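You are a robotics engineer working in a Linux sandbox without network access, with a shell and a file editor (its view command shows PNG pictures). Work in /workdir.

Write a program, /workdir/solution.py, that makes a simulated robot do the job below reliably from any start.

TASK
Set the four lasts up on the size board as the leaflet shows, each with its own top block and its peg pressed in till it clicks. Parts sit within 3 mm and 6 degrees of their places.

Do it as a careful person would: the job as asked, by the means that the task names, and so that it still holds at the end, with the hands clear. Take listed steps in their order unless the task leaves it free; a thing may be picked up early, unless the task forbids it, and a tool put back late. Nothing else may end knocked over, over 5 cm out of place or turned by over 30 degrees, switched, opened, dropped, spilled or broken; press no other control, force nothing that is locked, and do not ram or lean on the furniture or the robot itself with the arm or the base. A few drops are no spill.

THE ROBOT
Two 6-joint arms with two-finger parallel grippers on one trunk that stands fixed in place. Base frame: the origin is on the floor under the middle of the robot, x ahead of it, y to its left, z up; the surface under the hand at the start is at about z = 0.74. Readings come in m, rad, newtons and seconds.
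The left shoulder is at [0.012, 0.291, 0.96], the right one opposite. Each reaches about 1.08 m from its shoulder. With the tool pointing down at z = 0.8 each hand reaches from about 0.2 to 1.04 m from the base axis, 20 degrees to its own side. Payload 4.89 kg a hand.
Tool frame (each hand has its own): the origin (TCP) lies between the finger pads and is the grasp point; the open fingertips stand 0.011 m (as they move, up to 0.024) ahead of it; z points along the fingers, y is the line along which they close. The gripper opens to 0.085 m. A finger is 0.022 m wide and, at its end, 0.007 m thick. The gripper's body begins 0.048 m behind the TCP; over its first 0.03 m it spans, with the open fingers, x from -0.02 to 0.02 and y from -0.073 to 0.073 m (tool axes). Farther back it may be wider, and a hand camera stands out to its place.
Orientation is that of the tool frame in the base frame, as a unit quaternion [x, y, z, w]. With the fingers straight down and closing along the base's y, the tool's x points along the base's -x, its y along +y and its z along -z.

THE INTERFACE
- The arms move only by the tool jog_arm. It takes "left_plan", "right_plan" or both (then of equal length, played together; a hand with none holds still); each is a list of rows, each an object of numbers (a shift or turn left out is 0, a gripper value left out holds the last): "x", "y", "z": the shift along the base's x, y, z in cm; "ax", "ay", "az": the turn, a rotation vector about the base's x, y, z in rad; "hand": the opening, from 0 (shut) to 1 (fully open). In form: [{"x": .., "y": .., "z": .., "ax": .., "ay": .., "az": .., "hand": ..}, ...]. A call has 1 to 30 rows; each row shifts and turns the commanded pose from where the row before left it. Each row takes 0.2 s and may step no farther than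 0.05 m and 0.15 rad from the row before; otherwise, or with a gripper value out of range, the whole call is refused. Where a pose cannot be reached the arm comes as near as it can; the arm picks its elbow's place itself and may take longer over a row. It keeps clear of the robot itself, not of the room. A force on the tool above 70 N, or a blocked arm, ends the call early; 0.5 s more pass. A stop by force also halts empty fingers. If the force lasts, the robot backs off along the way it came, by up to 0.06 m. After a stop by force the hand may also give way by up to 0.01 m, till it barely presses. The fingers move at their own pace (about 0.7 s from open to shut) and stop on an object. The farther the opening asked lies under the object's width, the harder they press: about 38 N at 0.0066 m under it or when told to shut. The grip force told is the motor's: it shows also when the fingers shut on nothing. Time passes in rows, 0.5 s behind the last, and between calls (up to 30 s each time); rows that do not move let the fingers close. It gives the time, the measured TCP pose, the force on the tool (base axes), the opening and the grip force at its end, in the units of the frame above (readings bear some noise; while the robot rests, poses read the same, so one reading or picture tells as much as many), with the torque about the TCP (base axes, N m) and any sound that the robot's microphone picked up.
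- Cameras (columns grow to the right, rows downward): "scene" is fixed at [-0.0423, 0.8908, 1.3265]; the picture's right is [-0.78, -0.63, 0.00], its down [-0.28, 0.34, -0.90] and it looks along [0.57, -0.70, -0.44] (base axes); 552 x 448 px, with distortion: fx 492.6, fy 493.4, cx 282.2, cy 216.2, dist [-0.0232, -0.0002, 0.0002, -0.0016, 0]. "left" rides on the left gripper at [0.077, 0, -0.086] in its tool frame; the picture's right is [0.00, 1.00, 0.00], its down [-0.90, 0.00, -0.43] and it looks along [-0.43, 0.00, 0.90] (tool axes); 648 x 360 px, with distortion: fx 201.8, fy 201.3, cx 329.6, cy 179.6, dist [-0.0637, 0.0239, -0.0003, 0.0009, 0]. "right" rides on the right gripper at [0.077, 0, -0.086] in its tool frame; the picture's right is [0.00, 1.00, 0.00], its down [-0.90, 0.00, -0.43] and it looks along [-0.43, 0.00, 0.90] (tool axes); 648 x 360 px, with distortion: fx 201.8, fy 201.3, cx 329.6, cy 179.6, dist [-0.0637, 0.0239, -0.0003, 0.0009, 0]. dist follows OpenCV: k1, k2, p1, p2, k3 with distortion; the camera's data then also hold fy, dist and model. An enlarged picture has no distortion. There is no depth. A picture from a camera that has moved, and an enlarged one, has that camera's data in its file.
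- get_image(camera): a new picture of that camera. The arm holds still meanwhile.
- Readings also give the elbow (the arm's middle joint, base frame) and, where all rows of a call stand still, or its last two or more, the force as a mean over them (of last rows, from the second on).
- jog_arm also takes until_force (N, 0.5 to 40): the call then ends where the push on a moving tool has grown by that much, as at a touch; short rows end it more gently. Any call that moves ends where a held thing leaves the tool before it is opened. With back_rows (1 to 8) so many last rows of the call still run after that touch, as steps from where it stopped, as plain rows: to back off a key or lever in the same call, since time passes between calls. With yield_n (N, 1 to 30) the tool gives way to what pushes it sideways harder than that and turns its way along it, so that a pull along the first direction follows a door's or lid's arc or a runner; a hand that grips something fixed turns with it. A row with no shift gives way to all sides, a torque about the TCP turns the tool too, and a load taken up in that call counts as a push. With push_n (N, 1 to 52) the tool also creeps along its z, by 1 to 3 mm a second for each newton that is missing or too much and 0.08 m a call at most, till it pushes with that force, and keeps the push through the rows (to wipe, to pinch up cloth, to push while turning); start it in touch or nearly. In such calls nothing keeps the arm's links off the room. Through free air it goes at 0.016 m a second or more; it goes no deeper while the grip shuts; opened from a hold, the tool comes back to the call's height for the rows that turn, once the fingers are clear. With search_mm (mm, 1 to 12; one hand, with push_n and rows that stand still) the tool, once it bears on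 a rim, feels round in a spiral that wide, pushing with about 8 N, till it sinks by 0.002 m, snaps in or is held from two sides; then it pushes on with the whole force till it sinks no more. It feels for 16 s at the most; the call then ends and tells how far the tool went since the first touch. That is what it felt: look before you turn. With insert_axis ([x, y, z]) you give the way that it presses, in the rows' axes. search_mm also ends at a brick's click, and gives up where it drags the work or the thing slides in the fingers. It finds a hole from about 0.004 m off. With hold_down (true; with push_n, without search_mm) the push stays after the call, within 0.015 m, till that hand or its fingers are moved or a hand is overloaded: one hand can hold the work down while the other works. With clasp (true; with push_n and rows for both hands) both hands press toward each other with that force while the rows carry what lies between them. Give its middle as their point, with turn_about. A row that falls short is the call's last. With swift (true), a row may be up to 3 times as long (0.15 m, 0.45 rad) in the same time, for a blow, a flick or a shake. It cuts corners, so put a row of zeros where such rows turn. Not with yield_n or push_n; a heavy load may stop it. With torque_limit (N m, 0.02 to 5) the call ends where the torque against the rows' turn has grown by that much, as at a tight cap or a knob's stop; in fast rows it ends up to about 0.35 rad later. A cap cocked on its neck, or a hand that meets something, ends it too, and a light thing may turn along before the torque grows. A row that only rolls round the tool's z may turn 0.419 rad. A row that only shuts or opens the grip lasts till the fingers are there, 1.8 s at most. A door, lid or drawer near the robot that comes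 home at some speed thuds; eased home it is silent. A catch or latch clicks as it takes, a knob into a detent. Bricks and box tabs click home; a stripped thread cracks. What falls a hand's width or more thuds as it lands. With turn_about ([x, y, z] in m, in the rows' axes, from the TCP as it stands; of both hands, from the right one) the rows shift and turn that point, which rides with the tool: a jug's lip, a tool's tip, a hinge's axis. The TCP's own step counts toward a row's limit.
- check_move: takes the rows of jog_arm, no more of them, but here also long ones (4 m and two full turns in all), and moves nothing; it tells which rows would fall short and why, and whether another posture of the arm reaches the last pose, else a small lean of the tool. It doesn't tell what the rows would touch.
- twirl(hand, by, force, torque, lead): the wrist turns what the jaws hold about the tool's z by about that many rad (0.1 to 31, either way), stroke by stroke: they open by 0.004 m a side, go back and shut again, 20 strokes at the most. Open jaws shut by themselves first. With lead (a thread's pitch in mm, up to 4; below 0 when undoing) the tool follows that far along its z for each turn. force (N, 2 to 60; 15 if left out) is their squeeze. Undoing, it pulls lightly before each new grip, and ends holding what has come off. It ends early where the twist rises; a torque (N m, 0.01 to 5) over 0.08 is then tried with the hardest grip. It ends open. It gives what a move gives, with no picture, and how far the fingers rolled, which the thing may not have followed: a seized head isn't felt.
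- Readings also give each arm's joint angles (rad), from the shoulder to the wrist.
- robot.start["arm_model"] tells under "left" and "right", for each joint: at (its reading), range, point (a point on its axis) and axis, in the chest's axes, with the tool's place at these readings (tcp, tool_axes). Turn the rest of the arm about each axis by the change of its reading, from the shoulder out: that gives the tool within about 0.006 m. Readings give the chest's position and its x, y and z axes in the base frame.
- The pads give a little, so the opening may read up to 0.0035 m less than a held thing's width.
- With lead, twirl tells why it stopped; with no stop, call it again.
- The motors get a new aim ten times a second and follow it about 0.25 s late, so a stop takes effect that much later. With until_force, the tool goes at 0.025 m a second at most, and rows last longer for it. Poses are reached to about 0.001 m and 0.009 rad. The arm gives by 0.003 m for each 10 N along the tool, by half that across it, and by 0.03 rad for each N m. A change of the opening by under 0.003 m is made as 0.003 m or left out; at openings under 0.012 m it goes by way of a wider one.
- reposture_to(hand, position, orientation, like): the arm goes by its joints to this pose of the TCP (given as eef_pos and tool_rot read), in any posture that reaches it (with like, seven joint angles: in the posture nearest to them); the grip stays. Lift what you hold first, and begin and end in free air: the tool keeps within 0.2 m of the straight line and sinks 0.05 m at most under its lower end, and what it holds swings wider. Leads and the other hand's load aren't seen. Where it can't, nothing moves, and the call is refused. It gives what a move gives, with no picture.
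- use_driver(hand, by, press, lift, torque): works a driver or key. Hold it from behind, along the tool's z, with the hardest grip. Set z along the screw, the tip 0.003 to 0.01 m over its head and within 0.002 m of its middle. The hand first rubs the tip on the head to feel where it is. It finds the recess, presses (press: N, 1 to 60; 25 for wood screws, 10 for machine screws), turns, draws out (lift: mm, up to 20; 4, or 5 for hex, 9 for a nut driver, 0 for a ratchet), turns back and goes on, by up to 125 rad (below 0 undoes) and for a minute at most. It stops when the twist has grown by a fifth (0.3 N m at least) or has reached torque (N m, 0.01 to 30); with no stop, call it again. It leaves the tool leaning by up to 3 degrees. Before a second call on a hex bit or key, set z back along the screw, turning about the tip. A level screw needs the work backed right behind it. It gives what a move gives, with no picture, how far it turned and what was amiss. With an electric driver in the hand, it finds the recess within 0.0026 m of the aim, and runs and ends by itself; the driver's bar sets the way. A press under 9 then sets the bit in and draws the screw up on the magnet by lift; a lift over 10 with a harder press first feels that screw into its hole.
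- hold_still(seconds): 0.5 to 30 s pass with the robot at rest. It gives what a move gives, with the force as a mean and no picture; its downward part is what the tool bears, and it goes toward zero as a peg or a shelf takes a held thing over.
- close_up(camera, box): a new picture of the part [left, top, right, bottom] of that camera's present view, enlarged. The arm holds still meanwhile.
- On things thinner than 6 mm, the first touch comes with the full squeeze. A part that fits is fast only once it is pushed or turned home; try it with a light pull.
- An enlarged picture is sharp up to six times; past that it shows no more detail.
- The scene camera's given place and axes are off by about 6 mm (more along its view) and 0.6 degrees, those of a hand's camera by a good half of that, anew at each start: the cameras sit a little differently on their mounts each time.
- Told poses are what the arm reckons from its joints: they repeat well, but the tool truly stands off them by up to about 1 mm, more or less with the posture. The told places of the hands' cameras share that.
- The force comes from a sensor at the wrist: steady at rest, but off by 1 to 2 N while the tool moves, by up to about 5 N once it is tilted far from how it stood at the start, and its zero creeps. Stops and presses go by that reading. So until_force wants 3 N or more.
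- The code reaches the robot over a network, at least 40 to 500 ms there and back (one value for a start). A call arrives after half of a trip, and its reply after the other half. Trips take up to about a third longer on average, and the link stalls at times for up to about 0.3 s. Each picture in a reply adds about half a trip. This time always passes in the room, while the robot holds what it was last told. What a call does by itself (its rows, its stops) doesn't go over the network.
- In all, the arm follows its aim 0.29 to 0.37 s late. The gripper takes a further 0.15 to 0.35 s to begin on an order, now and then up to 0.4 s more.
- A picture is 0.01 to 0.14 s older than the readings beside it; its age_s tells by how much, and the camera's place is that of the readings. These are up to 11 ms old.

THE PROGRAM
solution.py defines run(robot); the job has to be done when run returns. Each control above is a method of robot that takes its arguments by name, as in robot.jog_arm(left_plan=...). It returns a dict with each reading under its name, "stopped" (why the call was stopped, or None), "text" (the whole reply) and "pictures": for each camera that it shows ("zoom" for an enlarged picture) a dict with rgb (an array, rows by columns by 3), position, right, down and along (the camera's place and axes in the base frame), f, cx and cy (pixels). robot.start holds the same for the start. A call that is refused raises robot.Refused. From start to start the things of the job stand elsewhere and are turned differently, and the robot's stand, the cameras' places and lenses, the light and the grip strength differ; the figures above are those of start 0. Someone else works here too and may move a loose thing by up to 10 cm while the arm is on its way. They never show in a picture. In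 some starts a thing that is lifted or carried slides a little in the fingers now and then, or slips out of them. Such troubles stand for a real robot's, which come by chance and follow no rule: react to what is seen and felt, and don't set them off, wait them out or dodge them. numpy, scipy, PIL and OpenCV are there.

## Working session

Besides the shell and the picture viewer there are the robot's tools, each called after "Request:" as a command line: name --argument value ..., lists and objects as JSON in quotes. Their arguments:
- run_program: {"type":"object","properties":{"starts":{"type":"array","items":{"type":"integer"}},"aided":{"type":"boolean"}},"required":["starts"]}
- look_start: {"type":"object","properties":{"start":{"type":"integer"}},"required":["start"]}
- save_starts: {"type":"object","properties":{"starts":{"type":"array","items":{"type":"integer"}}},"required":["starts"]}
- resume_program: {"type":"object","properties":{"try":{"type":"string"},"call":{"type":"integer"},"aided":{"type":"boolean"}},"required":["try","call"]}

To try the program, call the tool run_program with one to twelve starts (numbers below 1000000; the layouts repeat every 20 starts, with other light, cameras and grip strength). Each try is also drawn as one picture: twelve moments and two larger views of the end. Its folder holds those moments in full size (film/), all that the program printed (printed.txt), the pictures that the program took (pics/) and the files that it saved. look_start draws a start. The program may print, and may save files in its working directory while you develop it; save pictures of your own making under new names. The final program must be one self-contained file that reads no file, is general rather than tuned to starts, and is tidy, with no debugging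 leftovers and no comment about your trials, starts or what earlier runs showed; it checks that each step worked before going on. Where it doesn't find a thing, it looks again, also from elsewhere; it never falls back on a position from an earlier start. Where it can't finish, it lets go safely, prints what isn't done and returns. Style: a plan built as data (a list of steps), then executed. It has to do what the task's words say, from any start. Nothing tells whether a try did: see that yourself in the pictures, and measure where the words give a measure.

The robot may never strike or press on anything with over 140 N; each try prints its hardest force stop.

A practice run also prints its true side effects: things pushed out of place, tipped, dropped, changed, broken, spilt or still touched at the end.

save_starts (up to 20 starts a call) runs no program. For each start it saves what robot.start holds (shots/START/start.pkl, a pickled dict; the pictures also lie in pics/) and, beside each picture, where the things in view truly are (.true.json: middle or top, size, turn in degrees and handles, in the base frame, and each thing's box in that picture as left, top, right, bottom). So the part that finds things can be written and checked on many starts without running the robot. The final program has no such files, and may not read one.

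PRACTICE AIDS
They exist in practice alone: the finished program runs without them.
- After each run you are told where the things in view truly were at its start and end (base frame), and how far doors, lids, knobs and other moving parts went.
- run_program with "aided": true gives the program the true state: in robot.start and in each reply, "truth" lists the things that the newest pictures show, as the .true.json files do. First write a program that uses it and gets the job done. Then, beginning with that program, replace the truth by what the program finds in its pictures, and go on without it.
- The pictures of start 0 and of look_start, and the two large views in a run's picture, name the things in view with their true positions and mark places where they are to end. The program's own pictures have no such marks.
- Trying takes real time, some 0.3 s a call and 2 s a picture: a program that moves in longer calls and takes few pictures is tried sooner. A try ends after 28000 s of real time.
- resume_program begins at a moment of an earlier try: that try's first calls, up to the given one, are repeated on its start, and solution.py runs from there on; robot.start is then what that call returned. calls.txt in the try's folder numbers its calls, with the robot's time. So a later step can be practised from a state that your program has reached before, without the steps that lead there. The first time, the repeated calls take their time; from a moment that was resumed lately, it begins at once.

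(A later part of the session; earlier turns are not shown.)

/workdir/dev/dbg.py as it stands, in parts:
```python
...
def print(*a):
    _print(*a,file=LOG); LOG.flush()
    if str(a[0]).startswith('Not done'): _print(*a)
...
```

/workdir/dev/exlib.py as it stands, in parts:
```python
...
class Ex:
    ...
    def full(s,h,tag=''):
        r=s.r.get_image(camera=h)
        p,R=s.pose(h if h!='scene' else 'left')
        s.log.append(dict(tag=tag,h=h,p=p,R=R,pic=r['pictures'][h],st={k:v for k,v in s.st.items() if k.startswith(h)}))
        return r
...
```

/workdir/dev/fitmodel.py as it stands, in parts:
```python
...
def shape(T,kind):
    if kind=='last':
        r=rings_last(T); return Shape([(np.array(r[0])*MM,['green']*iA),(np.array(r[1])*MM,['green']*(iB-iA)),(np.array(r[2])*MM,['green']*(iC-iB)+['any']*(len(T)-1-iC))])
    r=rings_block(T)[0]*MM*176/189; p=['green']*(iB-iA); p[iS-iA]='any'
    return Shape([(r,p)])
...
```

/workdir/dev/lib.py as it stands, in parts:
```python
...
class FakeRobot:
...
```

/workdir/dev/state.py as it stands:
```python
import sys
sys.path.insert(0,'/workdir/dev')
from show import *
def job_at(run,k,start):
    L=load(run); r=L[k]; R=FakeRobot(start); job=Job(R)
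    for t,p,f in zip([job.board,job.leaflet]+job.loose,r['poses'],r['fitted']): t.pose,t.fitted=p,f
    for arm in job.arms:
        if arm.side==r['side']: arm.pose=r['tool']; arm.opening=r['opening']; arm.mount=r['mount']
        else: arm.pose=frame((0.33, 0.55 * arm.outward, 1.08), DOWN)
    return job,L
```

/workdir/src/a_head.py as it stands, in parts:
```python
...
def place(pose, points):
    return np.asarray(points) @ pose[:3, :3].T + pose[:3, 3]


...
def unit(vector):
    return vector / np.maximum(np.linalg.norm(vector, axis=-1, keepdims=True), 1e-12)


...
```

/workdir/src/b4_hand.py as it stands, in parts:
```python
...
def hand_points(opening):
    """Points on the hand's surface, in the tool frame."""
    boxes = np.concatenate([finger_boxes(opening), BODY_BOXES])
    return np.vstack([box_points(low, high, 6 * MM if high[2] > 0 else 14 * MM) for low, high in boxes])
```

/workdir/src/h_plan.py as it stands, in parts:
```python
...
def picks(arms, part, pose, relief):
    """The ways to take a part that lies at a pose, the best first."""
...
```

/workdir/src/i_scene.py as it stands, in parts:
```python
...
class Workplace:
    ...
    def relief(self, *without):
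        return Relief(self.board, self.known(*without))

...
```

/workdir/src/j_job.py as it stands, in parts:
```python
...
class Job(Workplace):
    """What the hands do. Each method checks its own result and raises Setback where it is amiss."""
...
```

View /workdir/runs/018_start45/film.png

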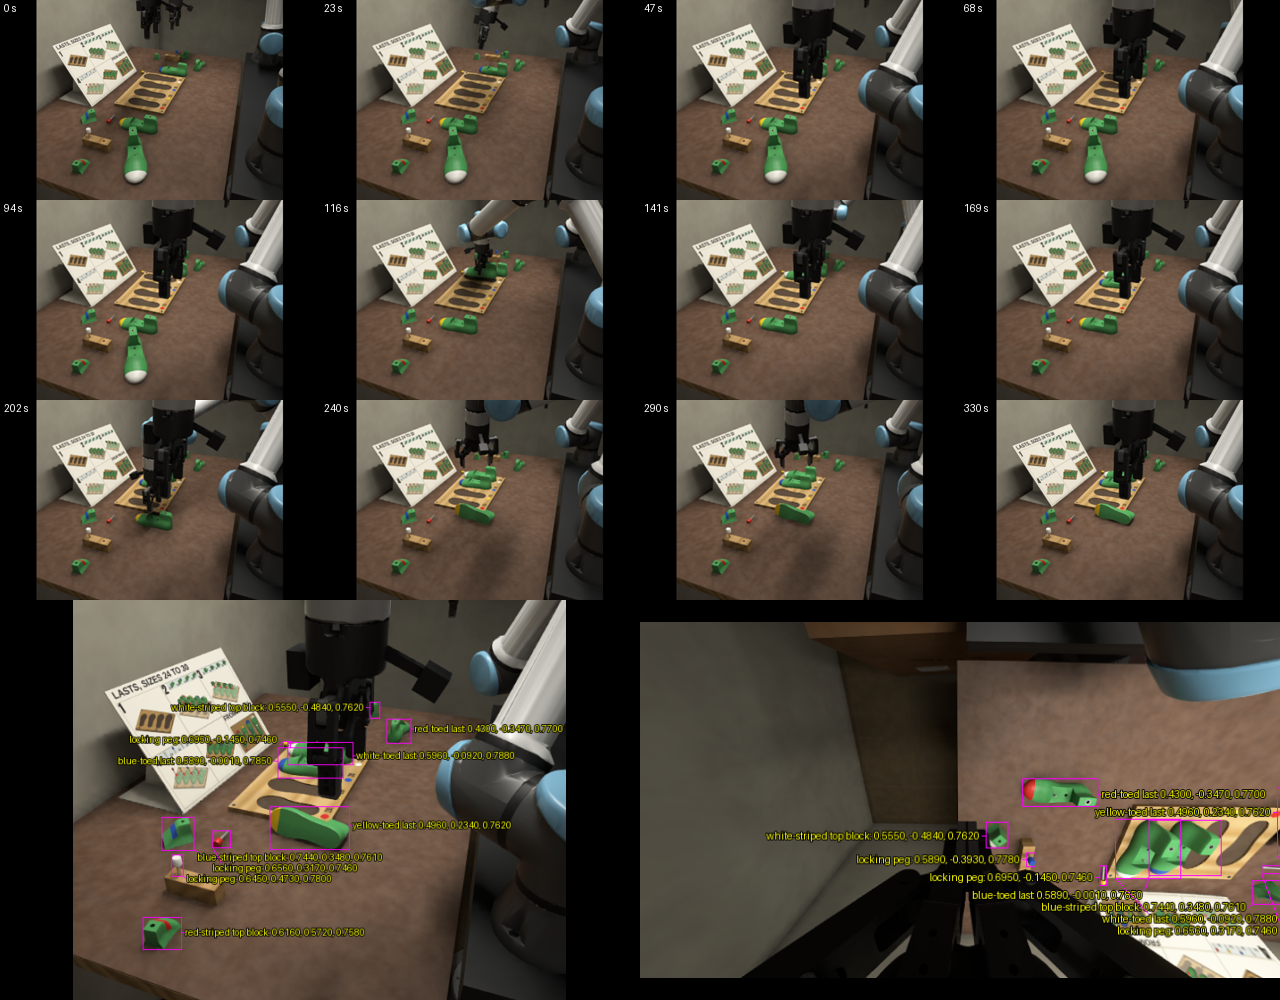

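```bash
cd /workdir && for d in runs/01[2-8]*; do [ -f $d/dbg.txt ] && awk -v d=$d '/^==/{h=$0} /left the tool|UNSEEN|thud|missed/{print d": "substr(h,1,75)" | "substr($0,1,30) substr($0,95,60)} /find .* True/{if(p)print "     ",$0; } {p=($0~/left the tool/)||(p&&$0!~/^==/&&$0!~/no way/)}' $d/dbg.txt; done | cut -c1-200 | head -60; python3 dev/odd.py 018_start50 018_start41 018_start42 018_start48 018_start52 018_start53 018_start54 018_start58 | grep -v "feel put_in False left [0-3]\." | cut -c1-130
```

```text
runs/016_start44: == yellow peg right cost 0.3 tilt 29 cam h w 16 [ 0.77 -0.2   0.75] t 578.5 |   #78 hold 0.47/0.51 0 0 0 0 0
runs/017_start50: == yellow last left cost 1.7 tilt 0 cam h w 50 [0.94 0.46 0.76] t 177.1 cal |   STOP stopped in row 5 (left he  [0.94 0.46 0.84] t 200.7
runs/017_start50: == yellow last left cost 1.7 tilt 0 cam h w 50 [0.94 0.46 0.76] t 177.1 cal | Setback: the left hand did nothing left the tool; the commanded pose is now the measured o
        find yellow last True [31, 32] ([0.943, 0.459, 0.759], 'up', array([0., 0., 1.]))
runs/017_start50: == yellow last left cost 1.7 tilt 0 cam h w 50 [0.94 0.46 0.76] t 212.1 cal |   STOP stopped in row 5 (left he  [0.94 0.46 0.84] t 228.5
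runs/017_start50: == yellow last left cost 1.7 tilt 0 cam h w 50 [0.94 0.46 0.76] t 212.1 cal | Setback: the left hand did nothing left the tool; the commanded pose is now the measured o
        find yellow last True [34, 35] ([0.938, 0.454, 0.759], 'up', array([0., 0., 1.]))
runs/018_start45: == yellow last right cost 0.6 tilt 0 cam t w 50 [0.47 0.28 0.76] t 184.2 ca |   STOP stopped in row 4 (rightthe [0.49 0.25 0.9 ] t 213.4
runs/018_start45: == yellow last right cost 0.6 tilt 0 cam t w 50 [0.47 0.28 0.76] t 184.2 ca | Setback: the right hand did no thing left the tool; the commanded pose is now the measured
        find yellow last True [34, 35] ([0.487, 0.248, 0.766], 'up', array([ 0.08,  0.97, -0.24]))
runs/018_start48: == yellow last left cost 0.7 tilt 0 cam h w 50 [0.69 0.25 0.76] t 153.3 cal |   SOUND heard: thud 'thud'
runs/018_start48: == yellow last left cost 0.7 tilt 0 cam h w 50 [0.69 0.25 0.76] t 153.3 cal |   STOP stopped in row 10 (leftthe [0.67 0.04 0.88] t 173.9
runs/018_start48: == yellow last left cost 0.7 tilt 0 cam h w 50 [0.69 0.25 0.76] t 153.3 cal | Setback: the left hand did notthing left the tool; the commanded pose is now the measured 
        find yellow last True [29, 30] ([0.69, 0.048, 0.772], 'up', array([0.02, 0.07, 1.  ]))
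runs/018_start48: == yellow top block right cost 1.3 tilt 14 cam t w 33 [ 0.94 -0.43  0.76] t | Setback: the fingers missed th
runs/018_start49: == blue top block left cost 0.9 tilt 0 cam h w 35 [0.91 0.49 0.76] t 281.5  |   SOUND heard: thud 'thud'
runs/018_start49: == blue top block left cost 0.9 tilt 0 cam h w 35 [0.91 0.49 0.76] t 281.5  |   STOP stopped in row 7 (left he  [0.85 0.34 0.9 ] t 306.1
runs/018_start49: == blue top block left cost 0.9 tilt 0 cam h w 35 [0.91 0.49 0.76] t 281.5  | Setback: the left hand did nothing left the tool; the commanded pose is now the measured o
        find blue top block True [44, 45] ([0.879, 0.474, 0.756], 'up', array([ 0.06, -0.97, -0.22]))
        find red peg True [44, 45] ([0.837, 0.489, 0.748], 'up', array([-0.98, -0.13,  0.12]))
runs/018_start50: == yellow top block right cost 6.8 tilt 31 cam t w 33 [ 1.   -0.16  0.76] t |   SOUND heard: thud 'thud'
runs/018_start50: == yellow top block right cost 6.8 tilt 31 cam t w 33 [ 1.   -0.16  0.76] t |   STOP stopped in row 13 (righ th [ 0.85 -0.22  0.82] t 323.4
runs/018_start50: == yellow top block right cost 6.8 tilt 31 cam t w 33 [ 1.   -0.16  0.76] t | Setback: the right hand did nod thing left the tool; the commanded pose is now the measure
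        find yellow top block True [49, 50] ([0.876, -0.2, 0.755], 'up', array([0., 0., 1.]))
runs/018_start53: == blue last right cost 1.1 tilt 14 cam h w 54 [ 0.66 -0.16  0.76] t 128.6  |   STOP stopped in row 13 (righ th [0.68 0.05 0.81] t 157.9
runs/018_start53: == blue last right cost 1.1 tilt 14 cam h w 54 [ 0.66 -0.16  0.76] t 128.6  | Setback: the right hand did nod thing left the tool; the commanded pose is now the measure
runs/018_start53: == yellow last left cost 0.7 tilt 0 cam h w 50 [0.68 0.33 0.76] t 176.7 cal |   SOUND heard: thud 'thud'
runs/018_start53: == yellow last left cost 0.7 tilt 0 cam h w 50 [0.68 0.33 0.76] t 176.7 cal |   STOP stopped in row 9 (left he  [0.67 0.14 0.9 ] t 194.8
runs/018_start53: == yellow last left cost 0.7 tilt 0 cam h w 50 [0.68 0.33 0.76] t 176.7 cal | Setback: the left hand did nothing left the tool; the commanded pose is now the measured o
        find yellow last True [28, 29] ([0.704, 0.283, 0.775], 'up', array([0.25, 0.97, 0.02]))
##### 018_start41
== red peg left cost 0.0 tilt 0 cam h w 16 [0.86 0.33 0.75] t 552.5 call 276
  feel put_down True left 14.4 [-0.2 -0.3  1.3]
  #74 seated red peg NO base 0.90 own 0.10 0.1 -0.1 0 0.2 0.5 0
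  find red peg True [74, 75] ([0.713, 0.241, 0.748], 'up', array([-0.98, -0.13,  0.12]))
   snaps at 30 38 38 22
##### 018_start42
  find red top block False [11, 12, 13, 19, 20, 21]
  find red top block True [22, 23, 24, 25, 26, 27] ([0.878, 0.381, 0.752], 'up', array([ 0.02, -0.  ,  1.  ]))
== white last left cost 0.7 tilt 0 cam h w 58 [0.55 0.39 0.76] t 151.9 call 60
  #32 seated white last True base 0.95 own 0.76 2.3 0.2 -1.3 -0.2 0.1 -0.1
== red last right cost 0.7 tilt 0 cam h w 46 [ 0.67 -0.28  0.76] t 269.4 call 116
== red block left cost 1.1 tilt 0 cam h w 30 [0.88 0.38 0.75] t 440.0 call 192
  #66 hold 0.58/0.58 0.1 0 -0.2 -0.1 0 0 open 32.0
== red peg left cost 1.5 tilt 0 cam t w 16 [0.7  0.49 0.75] t 652.4 call 292
  feel put_down True left 14.4 [ 0.7 -0.2  0.5]
  find red peg True [85, 86] ([0.718, 0.339, 0.748], 'up', array([-0.98, -0.13,  0.12]))
   snaps at 30 30 30 30
##### 018_start48
== yellow last left cost 0.7 tilt 0 cam h w 50 [0.69 0.25 0.76] t 153.3 call 76
  SOUND heard: thud 'thud'
  STOP stopped in row 10 (left hand): the held thing left the tool; the commanded pose is now the [0.67 0.04 0.88] t 173.9
Setback: the left hand did not get where it was sent (stopped in row 10 (left hand): the held thing left the tool; the commanded p
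  #29 seated yellow last NO base 0.94 own 0.08 0.2 -3.4 1.7 1.7 1 -6.2
  find yellow last True [29, 30] ([0.69, 0.048, 0.772], 'up', array([0.02, 0.07, 1.  ]))
== white block right cost 1.3 tilt 0 cam h w 38 [ 0.92 -0.3   0.76] t 258.4 call 133
  #43 hold 0.99/0.99 -0.3 -0.2 2.1 0 0.5 -1.1 open 37.4
== yellow block right cost 1.3 tilt 14 cam t w 33 [ 0.94 -0.43  0.76] t 328.6 call 171
Setback: the fingers missed the yellow top block
  find yellow top block True [52, 53] ([0.938, -0.505, 0.755], 'up', array([0., 0., 1.]))
== red block left cost 8.0 tilt 9 cam h w 30 [0.83 0.04 0.75] t 394.4 call 205
  #60 hold 0.71/0.77 -0.5 0.9 -0.6 -3 0.2 3.8 open 32.8
  #62 hold 0.88/0.88 0.1 -1.4 0 -3.5 0 -0.8 open 32.8
== red peg left cost 0.7 tilt 39 cam h w 16 [0.56 0.41 0.75] t 583.5 call 309
  #84 seated white last True base 0.98 own 0.81 2.5 0.4 0.3 -0.4 0.1 0.1
  #86 seated yellow top block True base 0.73 own 0.85 2.2 0.3 0 0 0 0
   snaps at 30 30 30 22
##### 018_start50
== white last left cost 0.0 tilt 0 cam t w 58 [0.51 0.34 0.76] t 76.9 call 36
== blue last right cost 0.4 tilt 14 cam t w 54 [ 0.87 -0.24  0.76] t 114.1 call 55
  #24 hold 0.91/0.91 3.2 0.4 0.8 0.2 1.2 -1.2 open 53.7
== blue block left cost 0.5 tilt 0 cam h w 35 [0.79 0.43 0.76] t 255.4 call 131
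  #44 hold 0.56/0.83 -4.2 0.3 6.9 1 1.4 0.8 open 27.9
== yellow block right cost 6.8 tilt 31 cam t w 33 [ 1.   -0.16  0.76] t 296.6 call 151
  #48 hold 0.75/0.98 -0.3 1.1 0.4 5 -0.3 1.7 open 29.9
  SOUND heard: thud 'thud'
  STOP stopped in row 13 (right hand): the held thing left the tool; the commanded pose is now th [ 0.85 -0.22  0.82] t 323.4
Setback: the right hand did not get where it was sent (stopped in row 13 (right hand): the held thing left the tool; the commanded
  find yellow top block True [49, 50] ([0.876, -0.2, 0.755], 'up', array([0., 0., 1.]))
== yellow block right cost 1.8 tilt 14 cam t w 33 [ 0.88 -0.2   0.76] t 337.1 call 167
== red block left cost 1.1 tilt 0 cam h w 30 [0.7  0.36 0.75] t 379.1 call 189
  #59 hold 0.64/0.64 0.1 0 -0.2 0 0.1 -0.1 open 31.6
== white peg left cost 0.0 tilt 0 cam h w 16 [0.8  0.52 0.8 ] t 418.2 call 209
  #62 hold 0.69/0.85 -2.4 0 3 -0.7 -6.7 -0.2 open 16.0
  #63 take_aim block 0.46 1.00 -0.5 0.8 0 0 0 0
  #64 take_aim block 0.00 0.00 0 0 0 0 0 0
Setback: the white top block is not to be seen in its place
  feel put_down True left 8.2 [ 0.1 -0.8 -0.7]
  #67 seated white peg NO base 0.95 own 0.37 0.4 -0.8 4.9 0.7 1.2 0
  find white peg True [67, 68] ([0.716, -0.202, 0.748], 'up', array([-0.99,  0.13,  0.1 ]))
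== yellow peg right cost 9.5 tilt 16 cam h w 15 [ 0.68 -0.1   0.75] t 570.2 call 290
  feel put_down True left 14.9 [0.2 0.5 2.2]
  find yellow peg True [81, 82] ([0.666, -0.211, 0.747], 'up', array([-0.96, -0.2 ,  0.21]))
== yellow peg right cost 0.7 tilt 39 cam h w 16 [ 0.67 -0.21  0.75] t 609.9 call 309
  #84 hold 0.71/0.84 -2.1 -0.2 -0.1 -0.2 5.5 -0.8 open 15.6
== red peg left cost 0.7 tilt 39 cam h w 16 [0.63 0.61 0.75] t 658.4 call 335
  feel put_in True left 27.4 [-0.4 -1.6 -1.5]
  #97 seated yellow peg True base 0.88 own 0.57 1.2 1 3.6 -0.3 0.6 0
   snaps at 22 22 22 30
##### 018_start52
== blue block left cost 2.2 tilt 14 cam h w 57 [0.89 0.3  0.76] t 279.9 call 130
  feel put_down True left 15.5 [ 1.1 -0.7  0.6]
  find blue top block True [44, 45] ([0.516, 0.34, 0.756], 'up', array([0., 0., 1.]))
== red peg left cost 1.2 tilt 39 cam h w 16 [0.6  0.52 0.75] t 607.4 call 285
  #84 seated red peg True base 0.84 own 0.60 0.6 0.2 -2.2 0.3 0.4 0
   snaps at 30 22 22 30
##### 018_start53
== blue last right cost 1.1 tilt 14 cam h w 54 [ 0.66 -0.16  0.76] t 128.6 call 58
  STOP stopped in row 13 (right hand): the held thing left the tool; the commanded pose is now th [0.68 0.05 0.81] t 157.9
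Setback: the right hand did not get where it was sent (stopped in row 13 (right hand): the held thing left the tool; the commanded
== yellow last left cost 0.7 tilt 0 cam h w 50 [0.68 0.33 0.76] t 176.7 call 78
  SOUND heard: thud 'thud'
  STOP stopped in row 9 (left hand): the held thing left the tool; the commanded pose is now the  [0.67 0.14 0.9 ] t 194.8
Setback: the left hand did not get where it was sent (stopped in row 9 (left hand): the held thing left the tool; the commanded po
  find yellow last True [28, 29] ([0.704, 0.283, 0.775], 'up', array([0.25, 0.97, 0.02]))
== yellow last left cost 12.7 tilt 45 cam h w 47 [0.7  0.28 0.78] t 207.6 call 95
== blue block left cost 3.4 tilt 0 cam h w 57 [0.82 0.04 0.76] t 311.0 call 150
  #45 confirm block 0.98 0.96 3.3 0.4 0 0 0 0.8
  feel put_down True left 15.5 [ 0.8 -0.3  0.4]
  find blue top block True [47, 48] ([0.614, -0.213, 0.756], 'up', array([0., 0., 1.]))
== blue block right cost 0.0 tilt 0 cam t w 35 [ 0.61 -0.21  0.76] t 369.8 call 172
  #49 confirm block 0.00 0.00 0 0 0 0 0 0
Setback: the blue top block is not where it was
  find blue top block True [50, 51] ([0.691, -0.202, 0.756], 'up', array([0., 0., 1.]))
== blue block right cost 0.5 tilt 0 cam t w 35 [ 0.69 -0.2   0.76] t 388.2 call 182
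  feel put_in True left 13.4 [ 0.2  0.8 -0.1]
== red block left cost 0.0 tilt 0 cam t w 30 [0.83 0.59 0.75] t 474.6 call 228
  feel put_down True left 15.6 [ 0.5 -0.1  1.3]
  find red top block True [66, 67] ([0.813, 0.39, 0.753], 'up', array([0., 0., 1.]))
== yellow peg right cost 0.8 tilt 19 cam h w 16 [ 0.83 -0.29  0.75] t 655.6 call 322
  #86 take_aim block 0.91 1.00 -1.7 -2.6 0 0 0 0
  feel put_in True left 26.4 [0.1 1.  1.4]
== red peg left cost 3.3 tilt 29 cam h w 16 [0.81 0.5  0.75] t 710.8 call 355
  #93 take_aim block 0.92 1.00 3.1 0.6 0 0 0 0
  #97 seated yellow peg True base 0.82 own 0.64 1.2 1 -2.8 -0.4 0.3 0
  #98 seated red peg True base 0.81 own 0.65 1 0.4 0.8 0.2 0.4 0
   snaps at 30 30 30 30
##### 018_start54
== blue last right cost 0.4 tilt 14 cam t w 54 [ 0.52 -0.27  0.76] t 110.9 call 55
  #22 confirm last 0.13 1.00 4.9 14.9 0 0 0 -1.7
Setback: the blue last is not where it was
  #23 seated blue last NO base 0.97 own 0.07 3.5 -2.2 -0.8 -1.9 -1.3 -0.8
  find blue last True [23, 24] ([0.61, -0.252, 0.76], 'up', array([0., 0., 1.]))
== yellow last left cost 1.7 tilt 0 cam h w 50 [0.57 0.22 0.76] t 168.5 call 84
== red last right cost 0.7 tilt 0 cam h w 46 [ 0.52 -0.37  0.76] t 200.2 call 103
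== white block right cost 2.2 tilt 14 cam h w 61 [ 0.83 -0.27  0.76] t 234.4 call 122
  feel put_down True left 15.6 [1.1 1.1 0.5]
  find white top block True [42, 43] ([0.716, -0.31, 0.757], 'up', array([0., 0., 1.]))
   snaps at 30 38 30 30
##### 018_start58
== blue last right cost 0.4 tilt 14 cam t w 54 [ 0.59 -0.49  0.76] t 125.4 call 59
== red last right cost 0.7 tilt 0 cam h w 46 [ 0.48 -0.2   0.76] t 209.0 call 99
== red block left cost 3.0 tilt 0 cam h w 48 [0.73 0.2  0.75] t 366.9 call 174
  feel put_down True left 15.2 [0.  0.6 0.4]
  find red top block True [56, 57] ([0.715, 0.339, 0.753], 'up', array([0., 0., 1.]))
== red peg left cost 0.7 tilt 39 cam h w 16 [0.81 0.44 0.75] t 605.3 call 294
  #79 hold 0.71/0.88 -2.3 0.2 2.6 0 3.1 1.4 open 15.6
   snaps at 30 30 22 30
```

```bash
cd /workdir && python3 - <<'EOF'
import glob,re
from collections import defaultdict
D=defaultdict(list)
for d in sorted(glob.glob('runs/01[78]*')):
    head=None
    for l in open(d+'/dbg.txt'):
        w=l.split()
        if l.startswith('=='): head=(w[1],w[2]); cur=[d[5:],' '.join(w[3:13])]; D[head].append(cur)
        elif len(w)>2 and w[1]=='hold': cur.append('[%s %s %s p%s o%s]'%(w[3],w[4],w[5],w[7],w[10]))
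        elif 'STOP' in l: cur.append('SLIP')
for k in [('yellow','last'),('blue','last')]:
    print(k)
    for c in D[k]: print('  ',*c)
EOF
grep -n "" runs/018_start48/calls.txt | sed -n 76,88p
```

```text
('yellow', 'last')
   017_start44 left cost 1.0 tilt 0 cam t w 50 [0.49 [0.7 -0.5 0 p-0.1 o51.6] [0.1 0 0.1 p0.2 o51.6] [0 0 0 p0 o51.6]
   017_start46 left cost 1.2 tilt 0 cam h w 50 [0.58 [-0.3 -0.1 -0.2 p0.7 o51.9] [-0.1 0 0.1 p-0.1 o51.9] [0 0.1 0 p0 o51.9]
   017_start50 left cost 1.7 tilt 0 cam h w 50 [0.94 SLIP
   017_start50 left cost 1.7 tilt 0 cam h w 50 [0.94 SLIP
   017_start50 left cost 1.6 tilt 0 cam h w 50 [0.94 [0.1 -0.2 0.1 p0.5 o51.7] [0 -0.3 0.1 p0 o51.7] [0 0.1 0 p-0.1 o51.7]
   017_start55 left cost 1.1 tilt 14 cam h w 50 [0.74 [0.1 -0.1 0.5 p0.1 o51.5] [0 -0.1 0.1 p0 o51.5] [-0.1 0 0.1 p-0.1 o51.5]
   018_start41 left cost 1.3 tilt 0 cam t w 50 [0.61 [-0.3 -0.9 -0.2 p0.2 o52.1] [-0.1 0 0 p0 o52.1] [0 0 0.1 p0.1 o52.1]
   018_start42 left cost 0.7 tilt 0 cam h w 50 [0.46 [0.1 -0.1 0.2 p0.3 o52.0] [0 0 0.1 p0 o52.0] [0 0 0 p-0.1 o52.0]
   018_start45 left cost 0.7 tilt 0 cam h w 50 [0.52
   018_start45 right cost 0.6 tilt 0 cam t w 50 [0.47 [-0.2 0 0.3 p-0.2 o52.1] SLIP
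   018_start48 left cost 0.7 tilt 0 cam h w 50 [0.69 [0.6 -0.1 -0.5 p0.5 o51.9] SLIP
   018_start48 left cost 2.3 tilt 4 cam t w 24 [0.69 [0.1 -0.2 -0.4 p0.5 o24.6] [0 -0.1 0 p0 o24.6] [0 0 0 p0 o24.6]
   018_start49 left cost 0.0 tilt 0 cam t w 50 [0.75 [-0.4 -0.5 0.5 p0.5 o51.9] [-0.2 -0.2 0.1 p0.2 o51.9] [-0.1 0 0.1 p0.1 o51.9]
   018_start50 left cost 1.7 tilt 0 cam h w 50 [0.94 [0 0 -0.5 p0.1 o52.0] [0.1 -0.2 -0.1 p0 o52.0] [0 0 0 p0 o52.0]
   018_start52 left cost 1.7 tilt 0 cam h w 50 [0.58 [0 -0.3 0.5 p0.3 o52.0] [0 0 0.2 p0 o52.0] [0 0.1 0 p0 o52.0]
   018_start53 left cost 0.7 tilt 0 cam h w 50 [0.68 [-0.4 -0.2 0.4 p0.1 o51.7] SLIP
   018_start53 left cost 12.7 tilt 45 cam h w 47 [0.7 [-0.1 0.8 -0.6 p0.4 o48.1] [0 0 0 p-0.4 o48.1] [0.1 0 0.1 p-0.1 o48.1]
   018_start54 left cost 1.7 tilt 0 cam h w 50 [0.57 [0.2 0 0.4 p0.1 o52.0] [-0.2 0 0.3 p-0.1 o52.0] [-0.3 0 0.3 p-0.2 o52.0]
   018_start58 left cost 0.0 tilt 0 cam t w 50 [0.53 [0.3 -0.4 -0.1 p0.1 o51.5] [-0.2 0 0.1 p0.2 o51.5] [0 0 0.1 p0.1 o51.5]
('blue', 'last')
   017_start44 right cost 2.8 tilt 0 cam t w 26 [ [0.1 -0.5 0.3 p-0.2 o26.4] [-0.1 0.2 0 p-0.2 o26.4] [0.1 0 0 p-0.1 o26.4]
   017_start46 right cost 0.4 tilt 14 cam t w 54 [ [0.1 -0.3 0.3 p-0.2 o55.0] [0.1 -0.1 0.1 p0.3 o55.0] [0 0 0.1 p0 o55.0]
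   017_start50 right cost 0.4 tilt 15 cam t w 54 [
   017_start50 right cost 1.3 tilt 14 cam t w 54 [ [0.5 -0.1 -0.1 p0.1 o54.7] [0.1 0 0 p0.1 o54.7] [0 0 0 p0.1 o54.7]
   017_start55 right cost 2.1 tilt 14 cam h w 54 [
   017_start55 right cost 2.1 tilt 14 cam h w 54 [ [0.4 0.4 0.6 p0.1 o54.4] [-0.1 -0.2 0 p-0.2 o54.4] [0 0 0.1 p0 o54.4]
   018_start41 right cost 1.7 tilt 0 cam h w 54 [ [0.6 0.4 -0.1 p0.2 o55.2] [0.3 -0.1 -0.3 p0 o55.2] [0.2 0 -0.1 p0 o55.2]
   018_start42 left cost 3.2 tilt 0 cam t w 26 [ [-0.6 -0.3 -0.6 p0.3 o26.4] [0 -0.1 -0.1 p-0.2 o26.4] [0 0.1 0 p0 o26.4]
   018_start45 right cost 1.2 tilt 0 cam h w 54 [ [0.3 0.2 0.3 p-0.1 o54.9] [0.1 -0.1 -0.1 p0 o54.9] [0.1 -0.1 0 p0 o54.9]
   018_start48 right cost 2.1 tilt 14 cam h w 54 [ [0.7 0.5 0.4 p-0.3 o55.0] [0.1 0 -0.3 p0 o55.0] [0.1 0.2 0.1 p0.1 o55.0]
   018_start49 right cost 1.1 tilt 14 cam h w 54 [ [0.5 0.4 0.4 p0.2 o54.5] [0 -0.2 -0.1 p0 o54.5] [0 0 0.1 p0 o54.5]
   018_start50 right cost 0.4 tilt 14 cam t w 54 [ [-0.1 -0.2 -0.1 p0 o54.7] [3.2 0.4 0.8 p1.2 o53.7] [0.3 0 0 p0.3 o53.7]
   018_start52 right cost 0.4 tilt 14 cam t w 54 [ [0.4 0.1 0.5 p-0.1 o54.7] [0.1 -0.2 0.1 p0.4 o54.7] [0 0 0 p0.1 o54.7]
   018_start53 right cost 1.1 tilt 14 cam h w 54 [ [0.4 0.3 0.1 p0.1 o54.4] SLIP
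   018_start54 right cost 0.4 tilt 14 cam t w 54 [
   018_start54 left cost 1.5 tilt 14 cam t w 54 [ [0.3 -0.3 0.2 p-0.2 o54.8] [0 0 0 p0.3 o54.5] [0 0 0 p0 o54.5]
   018_start58 right cost 0.4 tilt 14 cam t w 54 [ [-0.1 -0.2 0.2 p-0.1 o55.1] [0.1 -0.2 0.3 p0.2 o55.1] [0 0 0 p0.1 o55.1]
76:76 153.4 s close_up
77:77 158.4 s jog_arm
78:78 162.5 s jog_arm
79:79 162.6 s close_up
80:80 163.8 s jog_arm
81:81 167.5 s jog_arm
82:82 169.5 s jog_arm
83:83 171.2 s jog_arm
84:84 171.3 s close_up
85:85 173.9 s jog_arm
86:86 174.9 s jog_arm
87:87 176.1 s jog_arm
88:88 178.0 s jog_arm
```

```bash
cd /workdir && cat > /tmp/t2.py <<'EOF'
import sys; sys.path.insert(0,'/workdir/dev')
from state import *
job=Job(FakeRobot(0))
for p in (job.lasts[0],job.blocks[0]):
    print(p.name,'com',p.shape.centre*1000,len(p.shape.faces),len(p.shape.points))
    for r in p.rests+p.falls: print('  up',r[2,:3],'com h',place(r,p.shape.centre)[2]*1000,'top',place(r,p.shape.points)[:,2].max()*1000)
    # stable facets by quasi-static rolling
    rng=np.random.default_rng(0); P=p.shape.points-p.shape.centre; C=Counter()
    for d in unit(rng.normal(size=(400,3))):
        for step in np.r_[np.full(300,0.02),np.full(100,0.003)]:
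            q=P[np.argmax(P@d)]; g=q-(q@d)*d; d=unit(d-step*unit(g))
        C[tuple((-d).round(1)+0)]+=1
    print(C.most_common(10))
t=time.time(); 
job,L=job_at('018_start49',-1,49); t=time.time(); rel=job.relief(job.blocks[1]); print('relief',time.time()-t)
t=time.time(); ch=picks(job.arms,job.blocks[2],job.blocks[2].pose,job.relief(job.blocks[2])); print('picks',time.time()-t,len(ch))
print(len(hand_points(0.05)))
EOF
python3 /tmp/t2.py; python3 dev/show.py 018_start49 44 45 46 47; grep -n "yellow" runs/018_start48/dbg.txt | cut -c1-140; sed -n '/== yellow last left cost 2.3/,/seated/p' runs/018_start48/dbg.txt
```

```text
white last com [-11.7483   1.0092  21.9645] 660 336
  up [0. 0. 1.] com h 21.964465836351035 top 75.6
  up [ 0.0844 -0.9689 -0.2325] com h 29.077752532242723 top 75.02432451554957
  up [ 0.0802  0.9698 -0.2304] com h 29.673901665244493 top 73.20029600651422
[((np.float64(0.1), np.float64(1.0), np.float64(-0.2)), 123), ((np.float64(0.1), np.float64(-1.0), np.float64(-0.2)), 117), ((np.float64(0.0), np.float64(0.0), np.float64(1.0)), 108), ((np.float64(-0.4), np.float64(0.0), np.float64(-0.9)), 34), ((np.float64(-0.2), np.float64(-0.8), np.float64(-0.6)), 2), ((np.float64(1.0), np.float64(0.0), np.float64(0.0)), 2), ((np.float64(-0.4), np.float64(-0.1), np.float64(-0.9)), 2), ((np.float64(-0.4), np.float64(-0.2), np.float64(-0.9)), 2), ((np.float64(-0.4), np.float64(-0.3), np.float64(-0.9)), 2), ((np.float64(-0.4), np.float64(-0.4), np.float64(-0.8)), 1)]
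white top block com [-9.3763  2.3176 48.7176] 156 80
  up [0. 0. 1.] com h 16.917567375784834 top 43.8
  up [ 0.0623 -0.9776 -0.2009] com h 19.33684557074715 top 51.227923908844204
  up [ 0.0687  0.9772 -0.2008] com h 20.713541008428532 top 51.20649864516337
  up [1. 0. 0.] com h 27.8237194243227 top 61.2
  up [-0.5969  0.     -0.8023] com h 19.47508922320782 top 49.65621615265266
[((np.float64(-0.6), np.float64(0.0), np.float64(-0.8)), 104), ((np.float64(0.0), np.float64(0.0), np.float64(1.0)), 94), ((np.float64(0.1), np.float64(-1.0), np.float64(-0.2)), 66), ((np.float64(0.1), np.float64(1.0), np.float64(-0.2)), 60), ((np.float64(1.0), np.float64(0.0), np.float64(0.0)), 60), ((np.float64(0.0), np.float64(1.0), np.float64(-0.3)), 11), ((np.float64(-0.4), np.float64(-0.7), np.float64(-0.6)), 2), ((np.float64(-0.5), np.float64(-0.7), np.float64(-0.6)), 1), ((np.float64(0.0), np.float64(1.0), np.float64(-0.2)), 1), ((np.float64(-0.6), np.float64(0.1), np.float64(-0.8)), 1)]
relief 0.032868385314941406
picks 0.33124780654907227 114
1450
19:== yellow last left cost 0.7 tilt 0 cam h w 50 [0.69 0.25 0.76] t 153.3 call 76
25:  #29 seated yellow last NO base 0.94 own 0.08 0.2 -3.4 1.7 1.7 1 -6.2
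26:  find yellow last True [29, 30] ([0.69, 0.048, 0.772], 'up', array([0.02, 0.07, 1.  ]))
27:== yellow last left cost 2.3 tilt 4 cam t w 24 [0.69 0.05 0.77] t 186.5 call 92
35:  #35 seated yellow last True base 0.92 own 0.93 1.5 -0.5 0.1 0.3 -0.1 -0.2
63:== yellow top block right cost 1.3 tilt 14 cam t w 33 [ 0.94 -0.43  0.76] t 328.6 call 171
65:Setback: the fingers missed the yellow top block
66:  find yellow top block True [52, 53] ([0.938, -0.505, 0.755], 'up', array([0., 0., 1.]))
67:== yellow top block right cost 1.8 tilt 14 cam t w 33 [ 0.94 -0.51  0.76] t 365.1 call 187
75:  #58 seated yellow top block True base 0.94 own 0.96 -0.6 0.2 0 0 0 -0.2
113:== yellow peg right cost 0.3 tilt 29 cam h w 16 [ 0.85 -0.43  0.75] t 534.0 call 281
121:  #78 seated yellow peg True base 0.91 own 0.88 0 0.2 5.1 0 -0.6 0
146:  #86 seated yellow last True base 0.94 own 0.86 0 -0.2 0.1 0.2 1.8 0.6
147:  #86 seated yellow top block True base 0.73 own 0.85 2.2 0.3 0 0 0 0
148:  #86 seated yellow peg True base 0.85 own 0.74 1.6 -0.1 0.1 -0.2 0.2 0
== yellow last left cost 2.3 tilt 4 cam t w 24 [0.69 0.05 0.77] t 186.5 call 92
  #31 confirm last 0.92 1.00 0.3 0 0 0 0 0.1
  #32 hold 0.87/0.87 0.1 -0.2 -0.4 0.1 0.5 2.2 open 24.6 
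  #33 hold 0.93/0.93 0 -0.1 0 0.3 0 0.3 open 24.6 
  #33 take_aim board 0.97 0.44 -0.6 1 0 0 0 0
  #34 hold 0.89/0.89 0 0 0 0.1 0 0 open 24.6 
  #34 take_aim board 0.94 0.35 -0.7 1 0 0 0 0
  feel put_in True left 3.4 [-0.4  0.2 -2.6]
  #35 seated yellow last True base 0.92 own 0.93 1.5 -0.5 0.1 0.3 -0.1 -0.2
```

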